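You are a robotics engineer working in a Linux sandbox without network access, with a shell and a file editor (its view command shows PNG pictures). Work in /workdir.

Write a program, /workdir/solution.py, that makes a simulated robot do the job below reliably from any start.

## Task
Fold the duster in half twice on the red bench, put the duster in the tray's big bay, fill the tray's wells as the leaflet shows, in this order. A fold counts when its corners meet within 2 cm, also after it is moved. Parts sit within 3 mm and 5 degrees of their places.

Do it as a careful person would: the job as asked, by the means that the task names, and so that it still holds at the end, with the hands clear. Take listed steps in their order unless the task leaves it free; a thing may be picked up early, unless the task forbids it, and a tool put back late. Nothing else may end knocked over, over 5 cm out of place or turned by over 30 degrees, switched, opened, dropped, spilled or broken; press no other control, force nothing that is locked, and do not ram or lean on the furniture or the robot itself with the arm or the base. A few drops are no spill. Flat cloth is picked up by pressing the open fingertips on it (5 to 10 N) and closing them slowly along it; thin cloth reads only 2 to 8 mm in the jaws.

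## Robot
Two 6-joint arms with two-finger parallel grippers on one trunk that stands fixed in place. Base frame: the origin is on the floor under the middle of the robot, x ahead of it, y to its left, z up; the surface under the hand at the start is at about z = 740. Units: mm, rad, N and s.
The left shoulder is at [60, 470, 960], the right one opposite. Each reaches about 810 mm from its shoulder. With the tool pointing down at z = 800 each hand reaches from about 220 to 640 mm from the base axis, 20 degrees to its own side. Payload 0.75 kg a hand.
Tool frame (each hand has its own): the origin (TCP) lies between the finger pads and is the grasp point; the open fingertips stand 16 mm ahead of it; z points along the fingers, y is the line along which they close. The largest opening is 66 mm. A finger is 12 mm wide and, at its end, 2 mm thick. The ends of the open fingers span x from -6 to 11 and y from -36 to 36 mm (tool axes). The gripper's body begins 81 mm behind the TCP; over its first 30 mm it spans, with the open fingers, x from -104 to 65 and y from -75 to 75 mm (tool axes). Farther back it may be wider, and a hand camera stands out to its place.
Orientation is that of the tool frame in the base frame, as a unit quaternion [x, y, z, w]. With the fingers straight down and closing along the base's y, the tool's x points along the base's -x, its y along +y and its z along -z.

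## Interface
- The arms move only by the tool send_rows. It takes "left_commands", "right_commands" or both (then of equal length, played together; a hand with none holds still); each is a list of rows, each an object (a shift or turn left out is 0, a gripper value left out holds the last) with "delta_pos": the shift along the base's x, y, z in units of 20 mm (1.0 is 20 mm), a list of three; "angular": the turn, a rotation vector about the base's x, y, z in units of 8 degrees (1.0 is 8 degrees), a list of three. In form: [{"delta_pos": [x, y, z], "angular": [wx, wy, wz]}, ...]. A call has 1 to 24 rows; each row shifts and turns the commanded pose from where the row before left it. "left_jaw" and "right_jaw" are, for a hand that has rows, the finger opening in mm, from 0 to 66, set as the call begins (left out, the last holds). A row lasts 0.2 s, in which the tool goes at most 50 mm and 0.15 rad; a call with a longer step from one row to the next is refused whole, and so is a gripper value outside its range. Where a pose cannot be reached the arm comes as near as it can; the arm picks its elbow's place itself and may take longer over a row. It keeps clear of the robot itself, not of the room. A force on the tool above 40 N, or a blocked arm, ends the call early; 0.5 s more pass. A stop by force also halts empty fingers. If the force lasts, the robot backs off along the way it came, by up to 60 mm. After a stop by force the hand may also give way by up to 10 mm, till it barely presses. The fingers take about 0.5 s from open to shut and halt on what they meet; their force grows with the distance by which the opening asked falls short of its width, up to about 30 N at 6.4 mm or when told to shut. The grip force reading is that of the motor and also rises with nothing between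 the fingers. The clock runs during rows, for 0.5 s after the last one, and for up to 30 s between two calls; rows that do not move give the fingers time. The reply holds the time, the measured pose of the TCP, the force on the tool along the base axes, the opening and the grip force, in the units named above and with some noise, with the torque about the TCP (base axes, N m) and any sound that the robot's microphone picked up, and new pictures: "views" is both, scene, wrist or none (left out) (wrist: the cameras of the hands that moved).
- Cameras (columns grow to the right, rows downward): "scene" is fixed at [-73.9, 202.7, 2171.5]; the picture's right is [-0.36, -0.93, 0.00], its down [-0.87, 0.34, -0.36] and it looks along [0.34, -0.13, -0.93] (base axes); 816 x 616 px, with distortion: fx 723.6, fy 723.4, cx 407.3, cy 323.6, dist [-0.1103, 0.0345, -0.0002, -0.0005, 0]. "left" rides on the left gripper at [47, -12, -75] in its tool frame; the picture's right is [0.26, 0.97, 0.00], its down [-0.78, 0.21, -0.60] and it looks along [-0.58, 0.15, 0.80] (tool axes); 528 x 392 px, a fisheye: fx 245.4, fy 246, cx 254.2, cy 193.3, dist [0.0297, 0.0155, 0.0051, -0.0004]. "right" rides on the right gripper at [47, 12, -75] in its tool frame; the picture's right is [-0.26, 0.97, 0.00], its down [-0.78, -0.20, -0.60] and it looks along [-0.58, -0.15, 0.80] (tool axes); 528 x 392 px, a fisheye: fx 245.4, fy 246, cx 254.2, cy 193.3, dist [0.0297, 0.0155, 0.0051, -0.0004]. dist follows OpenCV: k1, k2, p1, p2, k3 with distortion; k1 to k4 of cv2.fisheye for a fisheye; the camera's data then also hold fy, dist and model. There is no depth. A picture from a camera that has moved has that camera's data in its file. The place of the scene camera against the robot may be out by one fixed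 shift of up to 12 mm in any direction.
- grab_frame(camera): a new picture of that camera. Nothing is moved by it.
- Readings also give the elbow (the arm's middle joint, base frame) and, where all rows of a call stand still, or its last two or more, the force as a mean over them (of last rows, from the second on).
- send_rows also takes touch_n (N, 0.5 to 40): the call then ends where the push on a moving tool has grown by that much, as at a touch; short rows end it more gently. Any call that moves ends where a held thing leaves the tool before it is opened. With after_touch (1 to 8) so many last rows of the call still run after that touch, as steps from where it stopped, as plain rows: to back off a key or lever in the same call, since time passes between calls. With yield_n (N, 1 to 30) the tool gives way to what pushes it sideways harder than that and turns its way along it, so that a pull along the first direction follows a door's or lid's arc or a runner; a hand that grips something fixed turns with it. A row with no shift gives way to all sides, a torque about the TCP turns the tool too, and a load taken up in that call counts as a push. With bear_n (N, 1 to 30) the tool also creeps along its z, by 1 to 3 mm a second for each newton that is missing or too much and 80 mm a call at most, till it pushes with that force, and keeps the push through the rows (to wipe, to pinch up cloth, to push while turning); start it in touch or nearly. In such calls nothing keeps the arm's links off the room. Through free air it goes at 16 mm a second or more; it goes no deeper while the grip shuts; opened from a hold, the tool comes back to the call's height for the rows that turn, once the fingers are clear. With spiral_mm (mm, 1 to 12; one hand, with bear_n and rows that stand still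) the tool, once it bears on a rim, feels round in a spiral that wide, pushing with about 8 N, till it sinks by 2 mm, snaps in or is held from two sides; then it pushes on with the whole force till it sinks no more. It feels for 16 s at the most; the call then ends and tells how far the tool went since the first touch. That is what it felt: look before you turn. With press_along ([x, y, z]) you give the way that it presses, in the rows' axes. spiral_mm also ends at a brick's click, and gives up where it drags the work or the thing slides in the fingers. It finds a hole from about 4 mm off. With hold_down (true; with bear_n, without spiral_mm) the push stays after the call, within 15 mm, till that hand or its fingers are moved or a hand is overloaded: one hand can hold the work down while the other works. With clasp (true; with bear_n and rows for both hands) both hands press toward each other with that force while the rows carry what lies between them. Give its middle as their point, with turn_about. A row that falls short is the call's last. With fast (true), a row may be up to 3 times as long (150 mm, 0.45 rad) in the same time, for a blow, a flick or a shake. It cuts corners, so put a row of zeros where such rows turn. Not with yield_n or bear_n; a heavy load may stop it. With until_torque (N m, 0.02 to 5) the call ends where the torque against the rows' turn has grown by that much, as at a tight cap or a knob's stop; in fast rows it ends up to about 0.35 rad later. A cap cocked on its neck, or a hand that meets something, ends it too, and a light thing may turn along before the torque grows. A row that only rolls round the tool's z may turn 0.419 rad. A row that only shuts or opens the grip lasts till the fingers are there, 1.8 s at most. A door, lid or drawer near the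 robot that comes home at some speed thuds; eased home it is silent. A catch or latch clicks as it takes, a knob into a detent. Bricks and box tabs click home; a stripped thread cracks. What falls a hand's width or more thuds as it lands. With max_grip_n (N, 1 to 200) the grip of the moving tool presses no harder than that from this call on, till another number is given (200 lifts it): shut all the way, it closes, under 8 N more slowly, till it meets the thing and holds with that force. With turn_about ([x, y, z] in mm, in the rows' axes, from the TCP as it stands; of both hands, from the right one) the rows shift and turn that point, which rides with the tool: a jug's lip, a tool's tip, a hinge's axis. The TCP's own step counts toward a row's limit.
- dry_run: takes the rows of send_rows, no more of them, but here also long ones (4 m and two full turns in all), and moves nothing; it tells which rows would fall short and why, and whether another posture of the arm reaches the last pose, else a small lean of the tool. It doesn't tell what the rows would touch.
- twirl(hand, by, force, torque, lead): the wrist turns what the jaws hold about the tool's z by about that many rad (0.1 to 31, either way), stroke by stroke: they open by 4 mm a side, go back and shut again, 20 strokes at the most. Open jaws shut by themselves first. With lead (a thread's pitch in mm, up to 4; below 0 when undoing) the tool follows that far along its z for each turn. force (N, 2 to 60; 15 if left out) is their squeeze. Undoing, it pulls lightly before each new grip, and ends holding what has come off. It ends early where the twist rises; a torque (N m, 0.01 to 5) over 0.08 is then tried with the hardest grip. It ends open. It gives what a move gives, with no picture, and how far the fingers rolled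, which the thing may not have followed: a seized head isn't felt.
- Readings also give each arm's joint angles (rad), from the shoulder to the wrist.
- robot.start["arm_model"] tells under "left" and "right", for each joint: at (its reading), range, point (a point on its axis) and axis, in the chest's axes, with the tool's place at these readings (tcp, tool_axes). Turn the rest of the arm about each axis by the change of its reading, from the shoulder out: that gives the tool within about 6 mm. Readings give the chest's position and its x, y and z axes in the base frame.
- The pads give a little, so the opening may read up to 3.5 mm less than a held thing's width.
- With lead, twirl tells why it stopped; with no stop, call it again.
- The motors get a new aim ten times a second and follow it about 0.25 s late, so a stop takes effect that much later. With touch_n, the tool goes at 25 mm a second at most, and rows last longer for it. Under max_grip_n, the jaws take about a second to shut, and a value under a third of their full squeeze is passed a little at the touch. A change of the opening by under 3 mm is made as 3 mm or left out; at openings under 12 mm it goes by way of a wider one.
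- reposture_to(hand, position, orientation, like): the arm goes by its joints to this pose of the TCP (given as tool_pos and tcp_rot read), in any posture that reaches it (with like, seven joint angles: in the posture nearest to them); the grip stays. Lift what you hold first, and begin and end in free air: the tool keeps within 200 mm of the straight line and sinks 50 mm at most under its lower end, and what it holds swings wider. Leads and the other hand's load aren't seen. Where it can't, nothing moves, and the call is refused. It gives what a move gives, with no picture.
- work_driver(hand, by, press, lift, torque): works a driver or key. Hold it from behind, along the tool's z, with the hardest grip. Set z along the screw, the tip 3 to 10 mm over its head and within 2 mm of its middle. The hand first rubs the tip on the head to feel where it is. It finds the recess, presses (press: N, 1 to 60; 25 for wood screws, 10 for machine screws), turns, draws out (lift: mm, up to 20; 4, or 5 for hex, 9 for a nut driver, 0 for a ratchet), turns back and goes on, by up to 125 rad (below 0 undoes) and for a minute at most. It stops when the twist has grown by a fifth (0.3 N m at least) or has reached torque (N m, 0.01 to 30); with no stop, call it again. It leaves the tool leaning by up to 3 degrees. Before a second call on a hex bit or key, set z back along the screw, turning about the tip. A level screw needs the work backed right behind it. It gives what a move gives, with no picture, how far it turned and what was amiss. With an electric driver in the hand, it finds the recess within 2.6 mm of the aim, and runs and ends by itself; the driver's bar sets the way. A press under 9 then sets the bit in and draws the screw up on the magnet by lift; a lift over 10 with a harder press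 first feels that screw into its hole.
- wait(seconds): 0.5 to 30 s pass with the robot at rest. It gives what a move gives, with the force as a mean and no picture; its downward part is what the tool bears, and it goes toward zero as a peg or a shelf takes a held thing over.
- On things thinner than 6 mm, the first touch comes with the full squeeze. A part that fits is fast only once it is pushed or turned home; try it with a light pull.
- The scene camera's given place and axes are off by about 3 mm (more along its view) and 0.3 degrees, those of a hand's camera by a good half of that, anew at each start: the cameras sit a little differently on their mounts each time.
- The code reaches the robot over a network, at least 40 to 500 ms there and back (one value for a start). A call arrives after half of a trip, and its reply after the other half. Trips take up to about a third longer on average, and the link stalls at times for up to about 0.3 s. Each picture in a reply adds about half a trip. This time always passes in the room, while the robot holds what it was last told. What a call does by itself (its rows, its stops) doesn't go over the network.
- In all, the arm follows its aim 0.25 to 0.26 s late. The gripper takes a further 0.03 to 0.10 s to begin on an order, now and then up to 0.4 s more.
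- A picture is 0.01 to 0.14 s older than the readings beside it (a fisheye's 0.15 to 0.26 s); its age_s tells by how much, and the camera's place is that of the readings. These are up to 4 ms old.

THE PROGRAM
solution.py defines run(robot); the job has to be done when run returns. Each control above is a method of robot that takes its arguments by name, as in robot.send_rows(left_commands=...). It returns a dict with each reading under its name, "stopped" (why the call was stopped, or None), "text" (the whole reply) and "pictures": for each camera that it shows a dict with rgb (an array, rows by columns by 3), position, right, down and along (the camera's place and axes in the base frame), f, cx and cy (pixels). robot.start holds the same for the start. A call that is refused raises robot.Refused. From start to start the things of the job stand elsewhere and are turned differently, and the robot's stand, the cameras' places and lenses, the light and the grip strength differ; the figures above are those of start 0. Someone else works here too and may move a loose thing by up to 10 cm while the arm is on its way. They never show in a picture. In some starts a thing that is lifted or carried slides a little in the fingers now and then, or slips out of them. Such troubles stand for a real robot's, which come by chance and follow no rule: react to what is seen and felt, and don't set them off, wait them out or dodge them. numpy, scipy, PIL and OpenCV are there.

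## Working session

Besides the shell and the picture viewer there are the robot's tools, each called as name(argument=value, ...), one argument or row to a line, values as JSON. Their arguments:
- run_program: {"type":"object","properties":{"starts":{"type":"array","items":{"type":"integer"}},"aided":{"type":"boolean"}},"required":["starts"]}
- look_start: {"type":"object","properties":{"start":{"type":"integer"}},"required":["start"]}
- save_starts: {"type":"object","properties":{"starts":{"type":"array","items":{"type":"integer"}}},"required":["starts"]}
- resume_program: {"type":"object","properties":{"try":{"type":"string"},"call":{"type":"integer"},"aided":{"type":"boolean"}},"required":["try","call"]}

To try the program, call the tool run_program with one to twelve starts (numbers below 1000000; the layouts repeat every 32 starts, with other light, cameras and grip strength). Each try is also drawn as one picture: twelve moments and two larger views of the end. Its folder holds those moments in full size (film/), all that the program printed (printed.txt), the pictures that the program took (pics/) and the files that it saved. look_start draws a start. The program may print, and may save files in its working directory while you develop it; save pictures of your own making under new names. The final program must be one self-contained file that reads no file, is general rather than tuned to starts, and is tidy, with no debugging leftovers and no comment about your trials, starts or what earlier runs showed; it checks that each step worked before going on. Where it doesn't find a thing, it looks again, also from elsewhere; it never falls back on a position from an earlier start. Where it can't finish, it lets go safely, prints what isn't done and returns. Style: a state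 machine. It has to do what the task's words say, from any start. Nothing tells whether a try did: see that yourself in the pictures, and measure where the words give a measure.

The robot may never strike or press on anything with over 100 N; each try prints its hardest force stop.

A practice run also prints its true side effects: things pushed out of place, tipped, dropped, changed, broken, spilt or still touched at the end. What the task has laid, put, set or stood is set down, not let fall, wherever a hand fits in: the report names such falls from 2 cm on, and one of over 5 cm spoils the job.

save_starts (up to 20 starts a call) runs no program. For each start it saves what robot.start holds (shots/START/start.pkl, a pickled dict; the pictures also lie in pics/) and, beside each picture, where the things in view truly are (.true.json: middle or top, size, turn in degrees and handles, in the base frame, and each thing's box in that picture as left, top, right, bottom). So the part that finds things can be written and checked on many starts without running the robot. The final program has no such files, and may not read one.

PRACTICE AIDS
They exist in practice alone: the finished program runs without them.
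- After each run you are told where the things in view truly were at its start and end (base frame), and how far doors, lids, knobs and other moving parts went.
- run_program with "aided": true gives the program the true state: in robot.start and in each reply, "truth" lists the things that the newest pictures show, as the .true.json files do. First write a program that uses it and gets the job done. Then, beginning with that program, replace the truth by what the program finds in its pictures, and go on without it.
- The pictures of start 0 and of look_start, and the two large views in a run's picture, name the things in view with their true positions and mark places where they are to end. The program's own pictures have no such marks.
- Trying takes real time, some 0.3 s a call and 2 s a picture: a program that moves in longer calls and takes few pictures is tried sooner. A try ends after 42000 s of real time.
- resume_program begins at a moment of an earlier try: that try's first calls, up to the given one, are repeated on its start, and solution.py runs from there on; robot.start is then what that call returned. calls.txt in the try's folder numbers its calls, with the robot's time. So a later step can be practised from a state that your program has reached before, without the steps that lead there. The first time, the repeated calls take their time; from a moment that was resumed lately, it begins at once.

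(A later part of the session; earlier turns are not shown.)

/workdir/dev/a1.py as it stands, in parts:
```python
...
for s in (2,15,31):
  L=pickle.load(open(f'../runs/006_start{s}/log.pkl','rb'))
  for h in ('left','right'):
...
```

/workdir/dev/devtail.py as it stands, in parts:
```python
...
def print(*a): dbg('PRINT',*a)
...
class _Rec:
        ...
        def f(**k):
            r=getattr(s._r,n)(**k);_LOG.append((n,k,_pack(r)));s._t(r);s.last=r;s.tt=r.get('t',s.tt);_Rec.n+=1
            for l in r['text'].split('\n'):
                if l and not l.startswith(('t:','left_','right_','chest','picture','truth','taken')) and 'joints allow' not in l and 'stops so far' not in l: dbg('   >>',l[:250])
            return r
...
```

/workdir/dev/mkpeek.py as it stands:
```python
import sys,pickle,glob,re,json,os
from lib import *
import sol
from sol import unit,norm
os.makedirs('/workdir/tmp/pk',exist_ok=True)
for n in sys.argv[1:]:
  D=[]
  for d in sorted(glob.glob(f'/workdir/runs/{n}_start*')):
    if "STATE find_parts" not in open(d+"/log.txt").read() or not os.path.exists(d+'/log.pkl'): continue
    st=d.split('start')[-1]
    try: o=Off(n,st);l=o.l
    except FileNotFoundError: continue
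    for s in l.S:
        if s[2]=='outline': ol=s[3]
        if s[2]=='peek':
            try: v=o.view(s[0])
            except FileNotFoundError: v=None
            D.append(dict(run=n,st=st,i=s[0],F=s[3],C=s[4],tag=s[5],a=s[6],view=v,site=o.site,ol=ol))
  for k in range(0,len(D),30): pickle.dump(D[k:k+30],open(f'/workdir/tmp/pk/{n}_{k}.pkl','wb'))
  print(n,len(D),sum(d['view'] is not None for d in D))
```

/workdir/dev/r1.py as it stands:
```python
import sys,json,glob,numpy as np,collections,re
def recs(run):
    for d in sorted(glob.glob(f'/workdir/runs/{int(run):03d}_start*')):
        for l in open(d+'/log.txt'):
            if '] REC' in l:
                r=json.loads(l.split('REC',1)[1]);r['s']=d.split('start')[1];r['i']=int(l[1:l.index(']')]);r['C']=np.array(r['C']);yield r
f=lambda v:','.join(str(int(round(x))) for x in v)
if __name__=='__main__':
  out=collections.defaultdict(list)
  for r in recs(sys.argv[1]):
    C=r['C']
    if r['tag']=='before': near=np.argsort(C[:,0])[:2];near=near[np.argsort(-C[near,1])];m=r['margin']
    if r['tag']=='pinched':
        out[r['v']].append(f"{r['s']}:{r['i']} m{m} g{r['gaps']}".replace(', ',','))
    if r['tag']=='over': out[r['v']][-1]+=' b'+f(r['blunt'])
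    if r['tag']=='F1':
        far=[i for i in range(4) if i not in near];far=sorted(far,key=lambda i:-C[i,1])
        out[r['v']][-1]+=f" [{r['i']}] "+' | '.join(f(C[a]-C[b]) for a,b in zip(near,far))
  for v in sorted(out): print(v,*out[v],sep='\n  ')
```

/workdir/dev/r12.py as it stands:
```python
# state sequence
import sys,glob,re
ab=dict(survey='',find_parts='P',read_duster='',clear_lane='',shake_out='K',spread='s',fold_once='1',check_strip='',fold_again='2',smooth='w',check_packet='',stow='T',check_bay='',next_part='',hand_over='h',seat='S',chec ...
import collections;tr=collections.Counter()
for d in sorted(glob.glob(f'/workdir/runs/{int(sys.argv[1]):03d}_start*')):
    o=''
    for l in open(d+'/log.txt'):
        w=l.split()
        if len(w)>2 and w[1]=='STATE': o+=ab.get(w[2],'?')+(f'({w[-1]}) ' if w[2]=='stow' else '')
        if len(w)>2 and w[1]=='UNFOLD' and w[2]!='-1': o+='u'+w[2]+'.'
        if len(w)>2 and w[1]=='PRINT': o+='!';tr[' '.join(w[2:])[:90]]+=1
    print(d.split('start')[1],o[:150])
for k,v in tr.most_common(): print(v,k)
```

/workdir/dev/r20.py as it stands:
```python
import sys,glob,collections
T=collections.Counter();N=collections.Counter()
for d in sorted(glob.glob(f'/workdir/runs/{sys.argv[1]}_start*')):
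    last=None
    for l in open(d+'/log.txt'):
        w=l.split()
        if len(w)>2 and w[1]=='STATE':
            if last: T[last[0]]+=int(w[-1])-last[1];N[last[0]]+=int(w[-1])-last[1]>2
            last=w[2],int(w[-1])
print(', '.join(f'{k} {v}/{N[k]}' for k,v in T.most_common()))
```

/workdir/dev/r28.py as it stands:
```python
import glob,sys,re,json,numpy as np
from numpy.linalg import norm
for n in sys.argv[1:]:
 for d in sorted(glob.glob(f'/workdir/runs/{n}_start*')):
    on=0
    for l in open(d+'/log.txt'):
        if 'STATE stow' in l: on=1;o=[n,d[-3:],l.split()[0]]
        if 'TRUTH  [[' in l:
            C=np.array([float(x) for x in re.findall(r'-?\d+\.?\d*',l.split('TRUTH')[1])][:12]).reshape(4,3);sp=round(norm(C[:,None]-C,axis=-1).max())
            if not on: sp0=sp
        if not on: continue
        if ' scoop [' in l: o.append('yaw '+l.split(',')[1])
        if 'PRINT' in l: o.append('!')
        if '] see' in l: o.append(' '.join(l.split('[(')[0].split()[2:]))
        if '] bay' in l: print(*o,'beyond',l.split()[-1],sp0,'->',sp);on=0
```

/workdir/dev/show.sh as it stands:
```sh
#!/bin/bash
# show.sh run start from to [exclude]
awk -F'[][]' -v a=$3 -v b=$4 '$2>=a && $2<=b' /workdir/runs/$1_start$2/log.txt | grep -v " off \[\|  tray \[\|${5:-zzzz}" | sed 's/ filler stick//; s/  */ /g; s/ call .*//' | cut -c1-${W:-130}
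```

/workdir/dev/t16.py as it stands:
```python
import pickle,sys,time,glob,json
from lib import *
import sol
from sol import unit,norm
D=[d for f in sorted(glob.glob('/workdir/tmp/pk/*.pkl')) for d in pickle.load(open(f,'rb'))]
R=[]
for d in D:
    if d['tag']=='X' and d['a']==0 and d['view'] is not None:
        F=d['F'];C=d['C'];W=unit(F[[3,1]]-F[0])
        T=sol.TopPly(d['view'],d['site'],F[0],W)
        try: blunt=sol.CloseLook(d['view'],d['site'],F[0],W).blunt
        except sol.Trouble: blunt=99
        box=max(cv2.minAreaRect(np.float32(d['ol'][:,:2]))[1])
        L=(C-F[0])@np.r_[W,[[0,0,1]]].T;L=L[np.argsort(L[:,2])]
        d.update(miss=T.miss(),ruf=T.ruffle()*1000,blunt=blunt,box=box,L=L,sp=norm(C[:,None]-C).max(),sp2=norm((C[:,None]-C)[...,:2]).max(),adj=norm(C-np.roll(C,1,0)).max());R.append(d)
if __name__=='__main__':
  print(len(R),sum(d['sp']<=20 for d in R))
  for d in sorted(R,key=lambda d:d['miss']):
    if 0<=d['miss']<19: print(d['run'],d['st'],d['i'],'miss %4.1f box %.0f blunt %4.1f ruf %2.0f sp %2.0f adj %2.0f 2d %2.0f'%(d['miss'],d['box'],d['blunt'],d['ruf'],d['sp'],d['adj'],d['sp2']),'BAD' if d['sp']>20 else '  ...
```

run_program(
  starts=[190,191,192,193,194,195,196,197,198,199,200,201],
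  aided=true,
)

```text
start 190: the program ran to its end; ended at 1632 s after 715 calls; force stops 0; side effects: none; picture: runs/060_start190/film.png
truly, at the start (base frame, mm): duster middle [519.0, 5.0, 755.0], its own corners [[464.0, 106.0, 741.0], [529.0, 43.0, 741.0], [633.0, -99.0, 741.0], [447.0, -16.0, 741.0]], 26% lying open; red bench top [590.0, 0.0, 740.0], turned -90.0 degrees; tray's big bay top [531.0, -305.0, 748.0], turned -90.0 degrees; oil bottle middle [405.0, 254.0, 785.0], turned -33.0 degrees; beeswax tin middle [343.0, 433.0, 758.0], turned 163.0 degrees; soap bottle middle [415.0, 369.0, 785.0], turned -11.0 degrees; black filler stick middle [430.0, 462.0, 768.0], turned -116.0 degrees; red filler stick middle [405.0, 181.0, 768.0], turned -7.0 degrees; cream filler stick middle [631.0, 141.0, 768.0], turned 159.0 degrees; cork rubber middle [334.0, 177.0, 765.0], turned -50.0 degrees; wooden kit tray middle [468.0, -305.0, 756.0], turned -90.0 degrees
truly, at the end (base frame, mm): duster middle [470.0, 72.0, 742.0], its own corners [[612.0, 226.0, 757.0], [342.0, 203.0, 748.0], [315.0, -82.0, 743.0], [623.0, -77.0, 742.0]], 96% lying open; red bench top [590.0, 0.0, 740.0], turned -90.0 degrees; tray's big bay top [531.0, -305.0, 748.0], turned -90.0 degrees; oil bottle middle [335.0, 338.0, 785.0], turned -28.0 degrees; beeswax tin middle [343.0, 433.0, 758.0], turned 163.0 degrees; soap bottle middle [415.0, 369.0, 785.0], turned -11.0 degrees; black filler stick middle [430.0, 462.0, 768.0], turned -116.0 degrees; red filler stick middle [375.0, 519.0, 768.0], turned 97.0 degrees; cream filler stick middle [638.0, 459.0, 768.0], turned 178.0 degrees; cork rubber middle [296.0, 560.0, 765.0], turned 1.0 degrees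; wooden kit tray middle [468.0, -305.0, 756.0], turned -90.0 degrees

start 191: the program ran to its end; ended at 1548 s after 790 calls; force stops 0; side effects: none; picture: runs/060_start191/film.png
truly, at the start (base frame, mm): duster middle [525.0, 76.0, 756.0], its own corners [[525.0, 192.0, 741.0], [533.0, 78.0, 740.0], [546.0, -69.0, 741.0], [521.0, 135.0, 769.0]], 23% lying open; red bench top [590.0, 0.0, 740.0], turned -90.0 degrees; tray's big bay top [531.0, -305.0, 748.0], turned -90.0 degrees; oil bottle middle [384.0, 300.0, 785.0], turned -99.0 degrees; beeswax tin middle [427.0, 388.0, 758.0], turned 97.0 degrees; soap bottle middle [688.0, 347.0, 785.0], turned 161.0 degrees; black filler stick middle [495.0, 274.0, 768.0], turned 59.0 degrees; red filler stick middle [649.0, 450.0, 768.0], turned -146.0 degrees; cream filler stick middle [321.0, 144.0, 768.0], turned -42.0 degrees; cork rubber middle [500.0, 356.0, 765.0], turned -11.0 degrees; wooden kit tray middle [468.0, -305.0, 756.0], turned -90.0 degrees
truly, at the end (base frame, mm): duster middle [384.0, 38.0, 743.0], its own corners [[303.0, 106.0, 750.0], [297.0, 104.0, 741.0], [299.0, 102.0, 741.0], [319.0, 103.0, 755.0]], 26% lying open; red bench top [590.0, 0.0, 740.0], turned -90.0 degrees; tray's big bay top [531.0, -305.0, 748.0], turned -90.0 degrees; oil bottle middle [357.0, 338.0, 785.0], turned -92.0 degrees; beeswax tin middle [427.0, 388.0, 758.0], turned 97.0 degrees; soap bottle middle [688.0, 347.0, 785.0], turned 161.0 degrees; black filler stick middle [500.0, 459.0, 768.0], turned 87.0 degrees; red filler stick middle [649.0, 450.0, 768.0], turned -146.0 degrees; cream filler stick middle [319.0, 458.0, 768.0], turned -22.0 degrees; cork rubber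 middle [500.0, 356.0, 765.0], turned -11.0 degrees; wooden kit tray middle [468.0, -305.0, 756.0], turned -90.0 degrees

start 192: the program ran to its end; ended at 1432 s after 713 calls; force stops 2, the hardest at 50 N; side effects: none; picture: runs/060_start192/film.png
truly, at the start (base frame, mm): duster middle [460.0, 19.0, 753.0], its own corners [[466.0, 135.0, 741.0], [474.0, 25.0, 741.0], [545.0, -109.0, 741.0], [373.0, 38.0, 741.0]], 30% lying open; red bench top [590.0, 0.0, 740.0], turned -90.0 degrees; tray's big bay top [531.0, -305.0, 748.0], turned -90.0 degrees; oil bottle middle [653.0, 193.0, 785.0], turned -113.0 degrees; beeswax tin middle [526.0, 196.0, 758.0], turned -110.0 degrees; soap bottle middle [447.0, 315.0, 785.0], turned -22.0 degrees; black filler stick middle [384.0, 401.0, 768.0], turned -100.0 degrees; red filler stick middle [318.0, 324.0, 768.0], turned 31.0 degrees; cream filler stick middle [546.0, 432.0, 768.0], turned 94.0 degrees; cork rubber middle [712.0, 349.0, 765.0], turned 48.0 degrees; wooden kit tray middle [468.0, -305.0, 756.0], turned -90.0 degrees
truly, at the end (base frame, mm): duster middle [322.0, -3.0, 759.0], its own corners [[279.0, -53.0, 741.0], [350.0, -75.0, 741.0], [275.0, 95.0, 741.0], [267.0, 103.0, 741.0]], 20% lying open; red bench top [590.0, 0.0, 740.0], turned -90.0 degrees; tray's big bay top [531.0, -305.0, 748.0], turned -90.0 degrees; oil bottle middle [639.0, 396.0, 785.0], turned -100.0 degrees; beeswax tin middle [540.0, 335.0, 758.0], turned 164.0 degrees; soap bottle middle [447.0, 315.0, 785.0], turned -22.0 degrees; black filler stick middle [384.0, 401.0, 768.0], turned -100.0 degrees; red filler stick middle [318.0, 324.0, 768.0], turned 31.0 degrees; cream filler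 stick middle [546.0, 432.0, 768.0], turned 94.0 degrees; cork rubber middle [712.0, 349.0, 765.0], turned 48.0 degrees; wooden kit tray middle [468.0, -305.0, 756.0], turned -90.0 degrees

start 193: the program ran to its end; ended at 1265 s after 598 calls; force stops 0; side effects: none; picture: runs/060_start193/film.png
truly, at the start (base frame, mm): duster middle [446.0, 19.0, 756.0], its own corners [[381.0, 109.0, 741.0], [427.0, 23.0, 740.0], [535.0, -111.0, 741.0], [404.0, 47.0, 755.0]], 25% lying open; red bench top [590.0, 0.0, 740.0], turned -90.0 degrees; oil bottle middle [349.0, 535.0, 785.0], turned -66.0 degrees; beeswax tin middle [296.0, 302.0, 758.0], turned 84.0 degrees; soap bottle middle [503.0, 524.0, 785.0], turned -138.0 degrees; black filler stick middle [569.0, 447.0, 768.0], turned 129.0 degrees; red filler stick middle [766.0, 416.0, 768.0], turned 10.0 degrees; cream filler stick middle [461.0, 318.0, 768.0], turned -81.0 degrees; cork rubber middle [309.0, 435.0, 765.0], turned -19.0 degrees; wooden kit tray middle [468.0, -305.0, 756.0], turned -90.0 degrees
truly, at the end (base frame, mm): duster middle [384.0, 39.0, 744.0], its own corners [[313.0, 110.0, 741.0], [309.0, 109.0, 755.0], [311.0, 119.0, 752.0], [315.0, 110.0, 742.0]], 26% lying open; red bench top [590.0, 0.0, 740.0], turned -90.0 degrees; tray's big bay top [531.0, -305.0, 748.0], turned -90.0 degrees; oil bottle middle [349.0, 535.0, 785.0], turned -66.0 degrees; beeswax tin middle [301.0, 336.0, 758.0], turned 96.0 degrees; soap bottle middle [503.0, 524.0, 785.0], turned -138.0 degrees; black filler stick middle [569.0, 447.0, 768.0], turned 129.0 degrees; red filler stick middle [766.0, 416.0, 768.0], turned 10.0 degrees; cream filler stick middle [461.0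, 318.0, 768.0], turned -81.0 degrees; cork rubber middle [309.0, 435.0, 765.0], turned -19.0 degrees; wooden kit tray middle [468.0, -305.0, 756.0], turned -90.0 degrees

start 194: the program ran to its end; ended at 1653 s after 814 calls; force stops 0; side effects: none; picture: runs/060_start194/film.png
truly, at the start (base frame, mm): duster middle [424.0, 24.0, 756.0], its own corners [[374.0, 139.0, 741.0], [428.0, 53.0, 741.0], [540.0, -75.0, 741.0], [369.0, -30.0, 741.0]], 28% lying open; red bench top [590.0, 0.0, 740.0], turned -90.0 degrees; tray's big bay top [531.0, -305.0, 748.0], turned -90.0 degrees; oil bottle middle [562.0, 278.0, 785.0], turned 127.0 degrees; beeswax tin middle [434.0, 355.0, 758.0], turned -161.0 degrees; soap bottle middle [307.0, 137.0, 785.0], turned 36.0 degrees; black filler stick middle [438.0, 263.0, 768.0], turned -83.0 degrees; red filler stick middle [629.0, 354.0, 768.0], turned 22.0 degrees; cream filler stick middle [547.0, 398.0, 768.0], turned 122.0 degrees; cork rubber middle [761.0, 399.0, 765.0], turned -66.0 degrees; wooden kit tray middle [468.0, -305.0, 756.0], turned -90.0 degrees
truly, at the end (base frame, mm): duster middle [378.0, 32.0, 743.0], its own corners [[302.0, 107.0, 741.0], [309.0, 104.0, 745.0], [308.0, 112.0, 747.0], [307.0, 109.0, 741.0]], 25% lying open; red bench top [590.0, 0.0, 740.0], turned -90.0 degrees; tray's big bay top [531.0, -305.0, 748.0], turned -90.0 degrees; oil bottle middle [619.0, 438.0, 785.0], turned 146.0 degrees; beeswax tin middle [434.0, 355.0, 758.0], turned -161.0 degrees; soap bottle middle [315.0, 339.0, 785.0], turned 45.0 degrees; black filler stick middle [438.0, 458.0, 768.0], turned -93.0 degrees; red filler stick middle [629.0, 354.0, 768.0], turned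 22.0 degrees; cream filler stick middle [547.0, 398.0, 768.0], turned 122.0 degrees; cork rubber middle [761.0, 399.0, 765.0], turned -66.0 degrees; wooden kit tray middle [468.0, -305.0, 756.0], turned -90.0 degrees

start 195: the program ran to its end; ended at 1533 s after 794 calls; force stops 1, the hardest at 49 N; side effects: none; picture: runs/060_start195/film.png
truly, at the start (base frame, mm): duster middle [518.0, -63.0, 756.0], its own corners [[445.0, 23.0, 741.0], [501.0, -57.0, 740.0], [627.0, -186.0, 741.0], [463.0, -44.0, 743.0]], 27% lying open; red bench top [590.0, -100.0, 740.0], turned -90.0 degrees; tray's big bay top [531.0, -405.0, 748.0], turned -90.0 degrees; oil bottle middle [700.0, 301.0, 785.0], turned 159.0 degrees; beeswax tin middle [442.0, 166.0, 758.0], turned -165.0 degrees; soap bottle middle [307.0, 291.0, 785.0], turned 91.0 degrees; black filler stick middle [586.0, 154.0, 768.0], turned -157.0 degrees; red filler stick middle [641.0, 239.0, 768.0], turned 174.0 degrees; cream filler stick middle [658.0, 166.0, 768.0], turned -71.0 degrees; cork rubber middle [484.0, 240.0, 765.0], turned 102.0 degrees; wooden kit tray middle [468.0, -405.0, 756.0], turned -90.0 degrees
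truly, at the end (base frame, mm): duster middle [540.0, 36.0, 747.0], its own corners [[557.0, -98.0, 744.0], [570.0, 192.0, 745.0], [382.0, 94.0, 743.0], [566.0, -92.0, 746.0]], 46% lying open; red bench top [590.0, -100.0, 740.0], turned -90.0 degrees; tray's big bay top [531.0, -405.0, 748.0], turned -90.0 degrees; oil bottle middle [700.0, 301.0, 785.0], turned 159.0 degrees; beeswax tin middle [437.0, 340.0, 758.0], turned -144.0 degrees; soap bottle middle [318.0, 340.0, 785.0], turned 105.0 degrees; black filler stick middle [557.0, 459.0, 768.0], turned -92.0 degrees; red filler stick middle [638.0, 462.0, 768.0], turned 177.0 degrees; cream filler stick middle [722.0, 478.0, 768.0], turned -20.0 degrees; cork rubber middle [476.0, 462.0, 765.0], turned 89.0 degrees; wooden kit tray middle [468.0, -405.0, 756.0], turned -90.0 degrees

start 196: the program ran to its end; ended at 1543 s after 709 calls; force stops 0; side effects: none; picture: runs/060_start196/film.png
truly, at the start (base frame, mm): duster middle [565.0, -53.0, 757.0], its own corners [[480.0, 28.0, 741.0], [552.0, -52.0, 741.0], [697.0, -179.0, 741.0], [504.0, -20.0, 755.0]], 28% lying open; red bench top [640.0, -100.0, 740.0], turned -90.0 degrees; tray's big bay top [581.0, -405.0, 748.0], turned -90.0 degrees; oil bottle middle [621.0, 299.0, 785.0], turned -147.0 degrees; beeswax tin middle [511.0, 137.0, 758.0], turned -15.0 degrees; soap bottle middle [367.0, 132.0, 785.0], turned 89.0 degrees; black filler stick middle [439.0, 316.0, 768.0], turned 103.0 degrees; red filler stick middle [578.0, 360.0, 768.0], turned 30.0 degrees; cream filler stick middle [612.0, 224.0, 768.0], turned 61.0 degrees; cork rubber middle [336.0, 281.0, 765.0], turned 176.0 degrees; wooden kit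 tray middle [518.0, -405.0, 756.0], turned -90.0 degrees
truly, at the end (base frame, mm): duster middle [376.0, 18.0, 744.0], its own corners [[303.0, 77.0, 750.0], [304.0, 88.0, 745.0], [291.0, 85.0, 743.0], [303.0, 92.0, 748.0]], 26% lying open; red bench top [640.0, -100.0, 740.0], turned -90.0 degrees; tray's big bay top [581.0, -405.0, 748.0], turned -90.0 degrees; oil bottle middle [662.0, 366.0, 785.0], turned -138.0 degrees; beeswax tin middle [505.0, 404.0, 758.0], turned 17.0 degrees; soap bottle middle [347.0, 342.0, 785.0], turned 109.0 degrees; black filler stick middle [439.0, 316.0, 768.0], turned 103.0 degrees; red filler stick middle [578.0, 360.0, 768.0], turned 30.0 degrees; cream filler stick middle [604.0, 466.0, 768.0], turned 132.0 degrees; cork rubber middle [341.0, 464.0, 765.0], turned 180.0 degrees; wooden kit tray middle [518.0, -405.0, 756.0], turned -90.0 degrees

start 197: the program ran to its end; ended at 1268 s after 511 calls; force stops 0; side effects: none; picture: runs/060_start197/film.png
truly, at the start (base frame, mm): duster middle [592.0, 29.0, 756.0], its own corners [[552.0, 136.0, 741.0], [588.0, 42.0, 741.0], [671.0, -122.0, 741.0], [517.0, 56.0, 741.0]], 30% lying open; red bench top [640.0, 0.0, 740.0], turned -90.0 degrees; tray's big bay top [581.0, -305.0, 748.0], turned -90.0 degrees; oil bottle middle [447.0, 431.0, 785.0], turned -155.0 degrees; beeswax tin middle [666.0, 414.0, 758.0], turned -17.0 degrees; soap bottle middle [567.0, 413.0, 785.0], turned 164.0 degrees; black filler stick middle [423.0, 226.0, 768.0], turned 161.0 degrees; red filler stick middle [379.0, 504.0, 768.0], turned -71.0 degrees; cream filler stick middle [472.0, 175.0, 768.0], turned 56.0 degrees; cork rubber middle [694.0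, 305.0, 765.0], turned 119.0 degrees; wooden kit tray middle [518.0, -305.0, 756.0], turned -90.0 degrees
truly, at the end (base frame, mm): duster middle [386.0, 127.0, 744.0], its own corners [[318.0, 206.0, 743.0], [344.0, 188.0, 756.0], [321.0, 193.0, 770.0], [315.0, 203.0, 753.0]], 25% lying open; red bench top [640.0, 0.0, 740.0], turned -90.0 degrees; tray's big bay top [581.0, -305.0, 748.0], turned -90.0 degrees; oil bottle middle [447.0, 431.0, 785.0], turned -155.0 degrees; beeswax tin middle [666.0, 414.0, 758.0], turned -17.0 degrees; soap bottle middle [567.0, 413.0, 785.0], turned 164.0 degrees; black filler stick middle [468.0, 519.0, 768.0], turned 165.0 degrees; red filler stick middle [379.0, 504.0, 768.0], turned -71.0 degrees; cream filler stick middle [548.0, 499.0, 768.0], turned 93.0 degrees; cork rubber middle [694.0, 305.0, 765.0], turned 119.0 degrees; wooden kit tray middle [518.0, -305.0, 756.0], turned -90.0 degrees

start 198: the program ran to its end; ended at 1851 s after 788 calls; force stops 0; side effects: none; picture: runs/060_start198/film.png
truly, at the start (base frame, mm): duster middle [509.0, -80.0, 757.0], its own corners [[474.0, 30.0, 741.0], [503.0, -68.0, 741.0], [572.0, -231.0, 741.0], [477.0, -55.0, 748.0]], 26% lying open; red bench top [590.0, -100.0, 740.0], turned -90.0 degrees; tray's big bay top [531.0, -405.0, 748.0], turned -90.0 degrees; oil bottle middle [542.0, 347.0, 785.0], turned 70.0 degrees; beeswax tin middle [394.0, 71.0, 758.0], turned 31.0 degrees; soap bottle middle [561.0, 267.0, 785.0], turned -111.0 degrees; black filler stick middle [503.0, 169.0, 768.0], turned -102.0 degrees; red filler stick middle [324.0, 51.0, 768.0], turned 113.0 degrees; cream filler stick middle [348.0, 201.0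, 768.0], turned 115.0 degrees; cork rubber middle [352.0, 289.0, 765.0], turned -64.0 degrees; wooden kit tray middle [468.0, -405.0, 756.0], turned -90.0 degrees
truly, at the end (base frame, mm): duster middle [535.0, -399.0, 752.0], its own corners [[481.0, -329.0, 770.0], [473.0, -314.0, 758.0], [461.0, -318.0, 752.0], [480.0, -312.0, 754.0]], 25% lying open; red bench top [590.0, -100.0, 740.0], turned -90.0 degrees; tray's big bay top [531.0, -405.0, 748.0], turned -90.0 degrees; oil bottle middle [542.0, 347.0, 785.0], turned 70.0 degrees; beeswax tin middle [578.0, 458.0, 758.0], turned 81.0 degrees; soap bottle middle [619.0, 378.0, 785.0], turned -91.0 degrees; black filler stick middle [497.0, 459.0, 768.0], turned -91.0 degrees; red filler stick middle [439.0, 357.0, 768.0], turned 163.0 degrees; cream filler stick middle [358.0, 379.0, 768.0], turned 162.0 degrees; cork rubber middle [356.0, 459.0, 765.0], turned -1.0 degrees; wooden kit tray middle [468.0, -405.0, 756.0], turned -90.0 degrees

start 199: the program ran to its end; ended at 1391 s after 688 calls; force stops 2, the hardest at 46 N; side effects: none; picture: runs/060_start199/film.png
truly, at the start (base frame, mm): duster middle [546.0, -59.0, 755.0], its own corners [[518.0, 62.0, 741.0], [527.0, -48.0, 741.0], [599.0, -209.0, 741.0], [496.0, -30.0, 741.0]], 28% lying open; red bench top [590.0, -100.0, 740.0], turned -90.0 degrees; tray's big bay top [531.0, -405.0, 748.0], turned -90.0 degrees; oil bottle middle [466.0, 359.0, 785.0], turned -125.0 degrees; beeswax tin middle [400.0, 249.0, 758.0], turned 131.0 degrees; soap bottle middle [343.0, 121.0, 785.0], turned -89.0 degrees; black filler stick middle [297.0, 83.0, 768.0], turned -37.0 degrees; red filler stick middle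 [578.0, 194.0, 768.0], turned -107.0 degrees; cream filler stick middle [284.0, 295.0, 768.0], turned -112.0 degrees; cork rubber middle [652.0, 320.0, 765.0], turned -153.0 degrees; wooden kit tray middle [468.0, -405.0, 756.0], turned -90.0 degrees
truly, at the end (base frame, mm): duster middle [523.0, -419.0, 753.0], its own corners [[447.0, -347.0, 757.0], [443.0, -350.0, 754.0], [444.0, -349.0, 754.0], [447.0, -354.0, 767.0]], 24% lying open; red bench top [590.0, -100.0, 740.0], turned -90.0 degrees; tray's big bay top [531.0, -405.0, 748.0], turned -90.0 degrees; oil bottle middle [466.0, 359.0, 785.0], turned -125.0 degrees; beeswax tin middle [377.0, 338.0, 758.0], turned 138.0 degrees; soap bottle middle [396.0, 440.0, 785.0], turned -43.0 degrees; black filler stick middle [295.0, 379.0, 768.0], turned 68.0 degrees; red filler stick middle [579.0, 460.0, 768.0], turned -91.0 degrees; cream filler stick middle [315.0, 459.0, 768.0], turned -94.0 degrees; cork rubber middle [652.0, 320.0, 765.0], turned -153.0 degrees; wooden kit tray middle [468.0, -405.0, 756.0], turned -90.0 degrees

start 200: the program ran to its end; ended at 1688 s after 818 calls; force stops 0; side effects: none; picture: runs/060_start200/film.png
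truly, at the start (base frame, mm): duster middle [464.0, -52.0, 754.0], its own corners [[415.0, 53.0, 741.0], [449.0, -40.0, 741.0], [539.0, -192.0, 741.0], [389.0, -39.0, 741.0]], 30% lying open; red bench top [590.0, -50.0, 740.0], turned -90.0 degrees; tray's big bay top [531.0, -355.0, 748.0], turned -90.0 degrees; oil bottle middle [400.0, 338.0, 785.0], turned 55.0 degrees; beeswax tin middle [608.0, 210.0, 758.0], turned 46.0 degrees; soap bottle middle [370.0, 473.0, 785.0], turned 122.0 degrees; black filler stick middle [321.0, 300.0, 768.0], turned 111.0 degrees; red filler stick middle [473.0, 304.0, 768.0], turned 1.0 degrees; cream filler stick middle [670.0, 167.0, 768.0], turned 5.0 degrees; cork rubber middle [379.0, 192.0, 765.0], turned -99.0 degrees; wooden kit tray middle [468.0, -355.0, 756.0], turned -90.0 degrees
truly, at the end (base frame, mm): duster middle [513.0, 78.0, 744.0], its own corners [[379.0, 242.0, 748.0], [558.0, 184.0, 744.0], [599.0, -82.0, 741.0], [364.0, -61.0, 759.0]], 78% lying open; red bench top [590.0, -50.0, 740.0], turned -90.0 degrees; tray's big bay top [531.0, -355.0, 748.0], turned -90.0 degrees; oil bottle middle [400.0, 338.0, 785.0], turned 55.0 degrees; beeswax tin middle [616.0, 340.0, 758.0], turned 63.0 degrees; soap bottle middle [370.0, 473.0, 785.0], turned 122.0 degrees; black filler stick middle [314.0, 399.0, 768.0], turned 75.0 degrees; red filler stick middle [475.0, 461.0, 768.0], turned -2.0 degrees; cream filler stick middle [679.0, 461.0, 768.0], turned -2.0 degrees; cork rubber middle [454.0, 539.0, 765.0], turned -100.0 degrees; wooden kit tray middle [468.0, -355.0, 756.0], turned -90.0 degrees

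start 201: the program ran to its end; ended at 1621 s after 793 calls; force stops 0; side effects: none; picture: runs/060_start201/film.png
truly, at the start (base frame, mm): duster middle [566.0, -36.0, 757.0], its own corners [[491.0, 70.0, 743.0], [550.0, 9.0, 741.0], [670.0, -139.0, 741.0], [524.0, -24.0, 776.0]], 21% lying open; red bench top [690.0, -50.0, 740.0], turned -90.0 degrees; tray's big bay top [631.0, -355.0, 748.0], turned -90.0 degrees; oil bottle middle [477.0, 84.0, 785.0], turned -81.0 degrees; beeswax tin middle [706.0, 173.0, 758.0], turned -22.0 degrees; soap bottle middle [541.0, 240.0, 785.0], turned 150.0 degrees; black filler stick middle [568.0, 92.0, 768.0], turned -81.0 degrees; red filler stick middle [491.0, 404.0, 768.0], turned -154.0 degrees; cream filler stick middle [693.0, 356.0, 768.0], turned 36.0 degrees; cork rubber middle [588.0, 355.0, 765.0], turned -76.0 degrees; wooden kit tray middle [568.0, -355.0, 756.0], turned -90.0 degrees
truly, at the end (base frame, mm): duster middle [635.0, -354.0, 751.0], its own corners [[567.0, -273.0, 766.0], [570.0, -280.0, 748.0], [569.0, -280.0, 749.0], [568.0, -268.0, 761.0]], 26% lying open; red bench top [690.0, -50.0, 740.0], turned -90.0 degrees; tray's big bay top [631.0, -355.0, 748.0], turned -90.0 degrees; oil bottle middle [434.0, 341.0, 785.0], turned -61.0 degrees; beeswax tin middle [716.0, 461.0, 758.0], turned -22.0 degrees; soap bottle middle [516.0, 319.0, 785.0], turned 161.0 degrees; black filler stick middle [577.0, 461.0, 768.0], turned -46.0 degrees; red filler stick middle [491.0, 404.0, 768.0], turned -154.0 degrees; cream filler stick middle [693.0, 356.0, 768.0], turned 36.0 degrees; cork rubber middle [588.0, 355.0, 765.0], turned -76.0 degrees; wooden kit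 tray middle [568.0, -355.0, 756.0], turned -90.0 degrees
```

```bash
cd /workdir/dev; python3 r12.py 60 | cut -c1-200; python3 r26.py 059 060; python3 r28.py 060; python3 r20.py 060; python3 mkpeek.py 060 >/dev/null; python3 t16.py | grep -E "^060|^[0-9]+ [0-9]+$"
```

```text
190 PsKr12wT(575) Kr12wK!sKr12wsKsssr1!!
191 PsKsK!sKsr12!sr12wT(860) Kr12!sr1sr12w!
192 PsK!sK!sK!sK!sKssr12wKr12wK!sKr12!sK!
193 PsKr12wKsKsr12wsKr12w!
194 PsKs!s!Ksr12wKr12wT(960) K!sK!sKsKr12!sr12w!
195 PsKr12wT(519) K!sKsr12wK!sK!sK!sKs!sKr12!ssK!
196 PsK!r1!r1!sr12wKr12wKsKsr12w!
197 PsK!sK!sKssss!KsK!s!s!Kr12w!
198 PsKr12!sr12wKsr12wKs!sr1!r12wT(1797) !
199 PsKsKsK!sKsr12!sKr12wKr12wT(1345) !
200 PsKr12wT(510) Ksr12wKsr1!rsr1!rsKr1!rs!
201 PCPsK!sKr12wT(640) K!sKsr12wT(1121) Kr1!r1!sr12wT(1571) !
12 Not done: the duster is not folded and in the big bay; the beeswax tin is not in its well;
8 shake_out: the right hand does not hold the duster
5 fold_once: the duster's trailing hem did not lie flat
4 shake_out: the left hand can't get hold of the duster's corner
4 fold_once: the duster's edge is not where it should be
3 shake_out: the duster trails no corner
3 spread: the right hand does not hold the duster
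2 fold_again: the left hand does not hold both plies fast
2 fold_again: the hands have no room to hold the duster there
2 spread: the left hand does not hold the duster
2 fold_again: the duster's edge is not where it should be
2 shake_out: the duster could not be lifted
2 shake_out: the left hand does not hold the duster
2 spread: the duster's edge is not where it should be
1 shake_out: the right hand can't get hold of the duster's corner
1 fold_again: the hands can't get at the duster's edges
060 190:178 hem 315 tail 316 top 303 L 1,-8,3 R 12,5,4 -> 3,1,3 | 7,-10,12 | 1,-10,14 =17
060 190:348 hem 314 tail 309 top 301 L 4,-10,12 R 4,-2,7 -> 1,-2,1 | 0,19,4 | -3,18,8 =22
060 190:504 hem 309 tail 297 top 303 L 4,11,0 R 5,6,21
060 191:272 hem 309 tail 312 top 303 L -2,-1,0 R -16,8,0
060 191:365 hem 307 tail 313 top 305 L 0,-3,1 R 1,5,4 -> 0,3,0 | -1,-7,10 | 0,-9,12 =17
060 191:523 hem 313 tail 308 top 304 L -2,-3,0 R -9,1,7
060 191:636 hem 304 tail 308 top 303 L 1,-3,1 R 18,2,3
060 191:692 hem 311 tail 309 top 304 L -3,2,0 R -17,8,-3 -> -2,2,0 | 4,4,9 | 20,-1,14 =26
060 192:354 hem 301 tail 310 top 281 L -5,3,4 R -8,32,-4 -> -6,5,0 | -17,7,6 | -19,1,5 =20
060 192:491 hem 312 tail 310 top 302 L 9,-9,4 R 1,-1,17 -> 8,-1,2 | -4,7,0 | -2,1,16 =17
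060 192:654 hem 314 tail 308 top 297 L 4,-6,2 R 9,5,1
060 193:115 hem 314 tail 314 top 307 L 2,-3,1 R -5,3,3 -> -4,0,1 | 1,-23,25 | 11,-17,29 =36
060 193:344 hem 309 tail 311 top 305 L -24,-6,1 R -23,0,6
060 193:505 hem 310 tail 312 top 305 L 4,-2,6 R -1,5,12 -> 2,0,1 | -2,9,11 | -4,-1,14 =15
060 194:264 hem 316 tail 312 top 301 L -9,-11,0 R 16,1,0 -> -8,-4,3 | 2,3,8 | -3,-5,13 =14
060 194:400 hem 314 tail 313 top 302 L 22,-7,7 R -1,4,10 -> 17,-14,1 | -7,13,4 | -3,9,12 =37
060 194:659 hem 296 tail 306 top 306 L 32,-5,12 R -7,-2,6
060 194:726 hem 312 tail 315 top 306 L -2,-5,1 R 8,4,4 -> -5,-2,0 | 2,-5,4 | 1,3,6 =10
060 195:224 hem 310 tail 311 top 297 L 2,-7,9 R -5,7,-3 -> 4,-3,2 | -9,-7,6 | -4,-10,14 =18
060 195:422 hem 306 tail 308 top 305 L -7,-1,-4 R -8,2,-4 -> -9,-4,0 | -6,-4,9 | -7,-21,17 =28
060 195:725 hem 312 tail 311 top 299 L 20,-4,5 R -12,10,4
060 196:254 hem 315 tail 305 top 304 L -13,-4,2 R 9,-3,0 -> -17,1,-5 | -12,3,10 | -14,-24,7 =29
060 196:408 hem 312 tail 314 top 307 L 2,-5,2 R -5,2,1 -> 2,-1,1 | 1,21,4 | 10,-2,14 =27
060 196:622 hem 311 tail 307 top 295 L 1,-7,-6 R 9,6,21 -> -13,-2,-2 | -1,4,3 | -2,-11,5 =16
060 197:424 hem 304 tail 310 top 298 L 4,-13,28 R -6,0,1 -> -3,-3,10 | 5,-12,27 | 28,-14,13 =34
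060 198:212 hem 309 tail 315 top 302 L 12,-4,3 R 1,9,7
060 198:283 hem 316 tail 312 top 298 L -25,-18,-2 R 1,-3,11 -> -26,-15,0 | -24,13,1 | -25,-19,11 =34
060 198:439 hem 313 tail 311 top 305 L -9,-5,2 R 3,1,4 -> -11,0,0 | -8,10,5 | -11,-3,14 =18
060 198:681 hem 299 tail 301 top 294 L -7,-6,-8 R 1,1,15 -> -3,-5,-4 | -9,2,5 | 1,-13,14 =20
060 199:315 hem 308 tail 309 top 308 L -3,-5,-2 R -3,-4,0
060 199:445 hem 305 tail 299 top 301 L 2,5,8 R -23,4,-17 -> -5,15,5 | -8,5,4 | 11,3,7 =20
060 199:585 hem 312 tail 308 top 299 L 1,-5,-3 R 2,4,10 -> -3,-2,-1 | 0,0,6 | -1,-4,15 =16
060 200:207 hem 313 tail 310 top 309 L -1,-1,2 R -7,0,-5 -> -11,12,-1 | -23,3,11 | -7,-6,6 =26
060 200:385 hem 307 tail 307 top 304 L -12,-1,-9 R -5,2,-1 -> -16,8,-3 | -10,9,12 | -5,-11,5 =23
060 201:237 hem 316 tail 310 top 307 L 12,-5,3 R -4,-2,0 -> 2,-5,1 | -2,0,4 | 0,-8,6 =10
060 201:462 hem 314 tail 313 top 312 L 0,1,4 R 8,2,-1 -> 0,1,2 | 4,4,12 | -3,-13,13 =18
060 201:683 hem 316 tail 308 top 306 L -6,1,1 R 8,3,-1 -> -3,2,1 | -5,15,11 | -7,11,17 =21
059 37 F1 3,-2,3,0,6,3 sd 3,4,4,8,7,4
059 24 F2 2,1,1,4,7,8,5,0,12 sd 4,4,1,8,9,5,8,10,5
060 37 F1 1,-5,2,-1,2,3 sd 5,3,3,9,4,6
060 27 F2 -3,-1,1,-2,4,6,-3,-6,13 sd 7,4,1,8,8,4,5,10,3
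060 190 [274] yaw  35 0.26 [161.4 167.4] beyond -8.49 17 -> 20
060 191 [447] yaw  27 0.27 [165.8 169.8] beyond -9.10 17 -> 17
060 194 [488] yaw  51 0.28 [165.4 171.5] beyond -4.30 37 -> 36
060 195 [310] yaw  35 0.27 [169.3 174.2] beyond -7.54 18 -> 17
060 198 [766] yaw  47 0.27 [167.4 174.4] beyond -9.82 20 -> 29
060 199 [666] yaw  10 0.26 [165.5 172.2] beyond -3.77 16 -> 14
060 200 [286] yaw  47 0.28 [167.8 179.6] beyond -4.98 26 -> 25
060 201 [331] yaw  22 0.26 [167.9 173.2] beyond -9.20 10 -> 9
060 201 [553] yaw  33 0.27 [165.3 170.8] beyond -14.09 18 -> 16
060 201 [771] yaw  40 0.26 [163.7 169.1] beyond -18.04 21 -> 20
shake_out 6074/64, fold_once 2230/46, fold_again 1870/36, spread 1497/37, read_duster 1332/142, clear_lane 1246/46, smooth 1133/29, ready_hem 731/49, survey 724/12, check_packet 478/23, check_strip 474/37, stow 358/10, check_bay 67/7, uncover 41/1, find_parts 12/1
103 41
060 201 330 miss  3.6 box 163 blunt  0.9 ruf 16 sp 10 adj 10 2d  8     
060 190 437 miss  4.1 box 169 blunt  3.7 ruf 15 sp 22 adj 22 2d 21 BAD [[4, 22, -1], [4, 24, 0], [3, 3, 3], [0, 4, 7]]
060 192 438 miss  5.3 box 171 blunt  4.8 ruf 14 sp 20 adj 20 2d 19 BAD [[20, 12, -1], [14, 7, -1], [0, 11, 4], [3, 6, 5]]
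060 201 770 miss  9.5 box 165 blunt  2.6 ruf 13 sp 21 adj 21 2d 16 BAD [[9, 15, -2], [6, 13, -1], [4, 0, 9], [2, 4, 15]]
060 194 813 miss  9.7 box 161 blunt  3.7 ruf 10 sp 10 adj  9 2d  8     
060 192 577 miss  9.9 box 164 blunt  0.8 ruf 18 sp 17 adj 17 2d 14     
060 193 597 miss 12.5 box 171 blunt  5.3 ruf 12 sp 15 adj 15 2d 10     
060 195 309 miss 14.7 box 169 blunt  5.2 ruf  9 sp 18 adj 18 2d 13     
060 194 345 miss 15.3 box 164 blunt  5.3 ruf 13 sp 14 adj 14 2d 12     
060 194 487 miss 15.8 box 171 blunt  0.7 ruf  9 sp 37 adj 37 2d 37 BAD [[10, 15, -1], [27, 29, 0], [3, 2, 3], [7, 6, 11]]
060 191 446 miss 15.8 box 165 blunt  0.8 ruf 15 sp 17 adj 15 2d 13     
060 190 273 miss 15.8 box 164 blunt  1.4 ruf  9 sp 17 adj 17 2d 12     
```

```bash
cd /workdir/dev; cat > r30.py <<'E'
from r26 import *
P={}
for r in recs('060'):
    if r['tag']=='par': v=r['v']
    if r['tag']=='before': P[f"060 {r['s']}:{r['i']}"]=v
S=[s for s in RS if s['id'] in P]
from scipy.optimize import least_squares
A=np.array([[1,P[s['id']][0]+1,P[s['id']][1]-21] for s in S])
for nm,y in (('Lx',[s['l'][0] for s in S]),('Ly',[s['l'][1] for s in S]),('Rx',[s['r'][0] for s in S]),('Ry',[s['r'][1] for s in S])):
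    y=np.array(y);r=least_squares(lambda b:A@b-y,np.zeros(3),loss='soft_l1',f_scale=3);print(nm,r.x.round(2),(1.48*np.median(abs(r.fun))).round(1))
for s in sorted(S,key=lambda s:P[s['id']][1]): print(s['id'],P[s['id']],f(s['l']),f(s['r']))
E
python3 r30.py 060; python3 r23.py 060 | tail -30 | cut -c1-200
```

```text
Lx [1.3  0.91 0.62] 6.1
Ly [-4.41  0.5  -0.57] 2.6
Rx [-0.58 -1.73  1.1 ] 10.8
Ry [ 2.83  0.42 -0.03] 3.2
060 191:636 [-3.9, 17.1] 1,-3,1 18,2,3
060 191:272 [0.7, 17.5] -2,-1,0 -16,8,0
060 193:344 [-3.2, 17.9] -24,-6,1 -23,0,6
060 193:505 [1.6, 17.9] 4,-2,6 -1,5,12
060 190:348 [-1.2, 18.0] 4,-10,12 4,-2,7
060 191:692 [-0.1, 18.2] -3,2,0 -17,8,-3
060 199:315 [-3.0, 18.5] -3,-5,-2 -3,-4,0
060 199:445 [1.5, 18.5] 2,5,8 -23,4,-17
060 191:523 [-3.8, 18.6] -2,-3,0 -9,1,7
060 193:115 [-0.8, 18.7] 2,-3,1 -5,3,3
060 190:178 [-1.7, 18.8] 1,-8,3 12,5,4
060 198:283 [-2.8, 18.8] -25,-18,-2 1,-3,11
060 200:207 [-2.6, 18.9] -1,-1,2 -7,0,-5
060 200:385 [-3.3, 19.0] -12,-1,-9 -5,2,-1
060 196:622 [-1.5, 19.1] 1,-7,-6 9,6,21
060 194:726 [-3.1, 19.2] -2,-5,1 8,4,4
060 192:491 [1.6, 19.4] 9,-9,4 1,-1,17
060 195:422 [0.5, 19.5] -7,-1,-4 -8,2,-4
060 201:683 [-0.9, 19.6] -6,1,1 8,3,-1
060 199:585 [-1.9, 20.0] 1,-5,-3 2,4,10
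060 190:504 [-1.7, 20.4] 4,11,0 5,6,21
060 198:212 [-2.9, 20.5] 12,-4,3 1,9,7
060 191:365 [0.1, 21.1] 0,-3,1 1,5,4
060 198:439 [1.2, 21.1] -9,-5,2 3,1,4
060 195:725 [1.0, 21.4] 20,-4,5 -12,10,4
060 201:237 [1.7, 21.4] 12,-5,3 -4,-2,0
060 197:424 [-2.0, 22.0] 4,-13,28 -6,0,1
060 192:354 [1.7, 22.2] -5,3,4 -8,32,-4
060 196:254 [-2.7, 22.2] -13,-4,2 9,-3,0
060 196:408 [1.8, 22.4] 2,-5,2 -5,2,1
060 201:462 [-0.5, 22.6] 0,1,4 8,2,-1
060 194:659 [-0.6, 22.8] 32,-5,12 -7,-2,6
060 198:681 [-2.6, 22.9] -7,-6,-8 1,1,15
060 194:264 [-3.2, 23.0] -9,-11,0 16,1,0
060 192:654 [-3.7, 23.1] 4,-6,2 9,5,1
060 194:400 [0.5, 23.2] 22,-7,7 -1,4,10
060 195:224 [-3.8, 23.2] 2,-7,9 -5,7,-3
first 0x .31!
first ok .94 .75 .67 .83 .80 .73 .88
first okhold .18! .91!
first top 1notcorner .25!
first top 2notcorner .17
half 0hold .55!
half 0x .37!
half 2notcorner .61
half ok .85
half top 0 .00
half top 0hold .32! .33!
half top 1notcorner .29 .60
half top ok .90 .62
heap 2notcorner .20! .66
heap ok .82
heap top 0 .00
heap top 0x .14! .15!
heap top 1notcorner .77 .57
heap top 2diag .19! .22! .82 .80
heap top 2notcorner .65 .68
open 2notcorner .55 .36
open ok .76 .72 .86 .96
packet top 0hold .27! .26! .33! .31! .26!
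packet top 0x .30!
packet top 1notcorner .21
packet top 2diag .60 .80
packet top 2notcorner .28! .68 .66 .56
packet top 2two .90 .69
packet top ok .84 .79 .91 .89 .95 .85 .77 .91
```

```bash
cd /workdir/dev; grep -n "PRINT" ../runs/060_start*/log.txt | grep -E "lifted|no room|edge is not|get at|flat" | sed 's/..\/runs\///; s/log.txt:[0-9]*://' | cut -c1-120; ./show.sh 060 192 654 715 2>/dev/null | cut -c1-230 | tail -45
```

```text
060_start190/[709] PRINT fold_once: the duster's trailing hem did not lie flat
060_start192/[705] PRINT fold_again: the hands have no room to hold the duster there
060_start194/[692] PRINT fold_again: the hands can't get at the duster's edges
060_start195/[762] PRINT fold_again: the duster's edge is not where it should be
060_start196/[203] PRINT fold_once: the duster's edge is not where it should be
060_start196/[220] PRINT fold_once: the duster's edge is not where it should be
060_start197/[93] PRINT shake_out: the duster could not be lifted
060_start197/[322] PRINT spread: the duster's edge is not where it should be
060_start197/[336] PRINT spread: the duster's edge is not where it should be
060_start198/[249] PRINT fold_again: the duster's edge is not where it should be
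060_start198/[646] PRINT fold_once: the duster's trailing hem did not lie flat
060_start199/[237] PRINT shake_out: the duster could not be lifted
060_start199/[371] PRINT fold_again: the hands have no room to hold the duster there
060_start200/[561] PRINT fold_once: the duster's trailing hem did not lie flat
060_start200/[640] PRINT fold_once: the duster's trailing hem did not lie flat
060_start200/[760] PRINT fold_once: the duster's trailing hem did not lie flat
060_start201/[632] PRINT fold_once: the duster's edge is not where it should be
060_start201/[649] PRINT fold_once: the duster's edge is not where it should be
[665] go [(1.9, array([ 373., 194., 1056.]), -90, 9), (1.8, array([ 372., -44., 1060.]), 91, 13)]
[666] go [(1.9, array([ 215., 192., 1057.]), -89, 9), (1.8, array([ 220., -41., 1053.]), 91, 14)]
[668] go [(1.9, array([559., 192., 845.]), -90, 6), (1.8, array([556., -44., 846.]), 91, 21)]
[669] go [(1.9, array([379., 192., 793.]), -89, 6), (1.8, array([379., -49., 793.]), 91, 16)]
[670] near corner [321.3 232.1 742. ] [-0.7 -0.1 0. ] 0.74
[671] near corner [315.3 -74.3 742. ] [-6.7 7.5 0. ] 0.99
[671] REC {"tag": "over", "C": [[313.0, -77.0, 741.0], [321.0, 232.0, 741.0], [376.0, 216.0, 801.0], [369.0, -75.0, 795.0]], "ends
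[672] go [(1.9, array([379., 194., 800.]), -90, 5), (1.8, array([375., -44., 799.]), 89, 18)]
[673] near corner [320.6 233. 742. ] [-0.9 -2.8 0. ] -0.59
[674] near corner [314.1 -73.2 742. ] [-1.1 4.8 0. ] 1.47
[674] REC {"tag": "over", "C": [[312.0, -77.0, 741.0], [321.0, 232.0, 741.0], [377.0, 218.0, 808.0], [364.0, -71.0, 801.0]], "ends
[675] go [(1.9, array([342., 194., 771.]), -90, 5), (1.8, array([338., -42., 774.]), 90, 19)]
[676] go [(1.9, array([343., 193., 772.]), -90, 6), (1.8, array([338., -42., 772.]), 90, 19)]
[680] REC {"tag": "laid", "C": [[308.0, -77.0, 741.0], [316.0, 231.0, 742.0], [320.0, 225.0, 744.0], [317.0, -72.0, 742.0]], "h": 
[680] STATE check_strip None
[685] see 0.50 [158.3 321.2] [(310, -76, 101), (463, -86, 95), (467, 232, 86), (317, 234, 95)]
[685] frame [[318.0, 236.0], [308.0, -78.0], [464.0, -87.0], [470.0, 233.0]]
[685] TRUTH [[308, -77, 741], [316, 231, 742], [320, 225, 744], [317, -72, 742]] 0.50 [10. 7.] 
[687] near corner [317.2 232.6 742. ] [-0.8 -3.5 0. ] 0.17
[688] near corner [311. -74.4 742. ] [2.9 3.7 0. ] 1.30
[688] REC {"tag": "S", "C": [[308.0, -77.0, 741.0], [316.0, 231.0, 742.0], [320.0, 225.0, 744.0], [317.0, -72.0, 742.0]], "miss": 
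[688] STATE fold_again None
[688] REC {"tag": "strip", "C": [[308.0, -77.0, 741.0], [316.0, 231.0, 742.0], [320.0, 225.0, 744.0], [317.0, -72.0, 742.0]], "mar
[692] edge left [-0.1 -4. 0. ]
[692] edge right [-0.2 -9. 0. ]
[694] press [('l', 12, np.float64(2.4), np.float64(746.0)), ('r', 18, np.float64(2.3), np.float64(740.0))]
[696] scoop [('l', -2, 35, array([-0.7, -0.9, 3.9]), array([-6., 8., 12.]), ''), ('r', -1, 2, array([-1.5, -2. , -2. ]), array([ 0
[700] squeeze [3.0, 3.6]
[701] scooped [2.7, 2.5] [array([345.3, -41.3, 751.4]), array([448.9, -58. , 747.9])]
[702] go [(2.7, array([344., -9., 799.]), 15, 40), (2.5, array([452., -8., 809.]), 5, 5)]
[703] near corner [284.9 70.7 742. ] [-29. 1.5 0. ] 4.02
[703] REC {"tag": "over", "C": [[319.0, -22.0, 791.0], [283.0, 67.0, 741.0], [288.0, 64.0, 745.0], [318.0, -20.0, 804.0]], "ends":
[704] go [(2.5, array([320., -6., 803.]), 15, 25), (2.5, array([424., 1., 800.]), 12, 24)]
[705] near corner [285.5 73.6 742. ] [0.6 2.9 0. ] 1.02
[705] REC {"tag": "over", "C": [[293.0, -18.0, 804.0], [283.0, 71.0, 741.0], [288.0, 68.0, 745.0], [296.0, -12.0, 817.0]], "ends":
[705] REC {"tag": "again", "C": [[293.0, -18.0, 804.0], [283.0, 71.0, 741.0], [288.0, 68.0, 745.0], [296.0, -12.0, 817.0]], "ends"
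[705] PRINT fold_again: the hands have no room to hold the duster there
[706] >> stopped in row 16 (right hand): the force on the tool passed its limit at 42 N (the readings are from after the stop); th
[708] STATE read_duster None
[713] see 0.20 [130.2 209.9] [(279, -53, 66), (350, -98, 113), (380, -78, 150), (377, 45, 127), (324, 111, 89), (267, 105, 111)]
[713] frame [[266.0, 102.0], [290.0, -68.0], [390.0, -75.0], [274.0, 107.0]]
[713] TRUTH [[279, -53, 741], [350, -75, 741], [275, 95, 741], [267, 103, 741]] 0.20 [11.] 
[713] STATE spread None
[713] STATE shake_out None
[713] PRINT Not done: the duster is not folded and in the big bay; the beeswax tin is not in its well; the soap bottle is not in i
```

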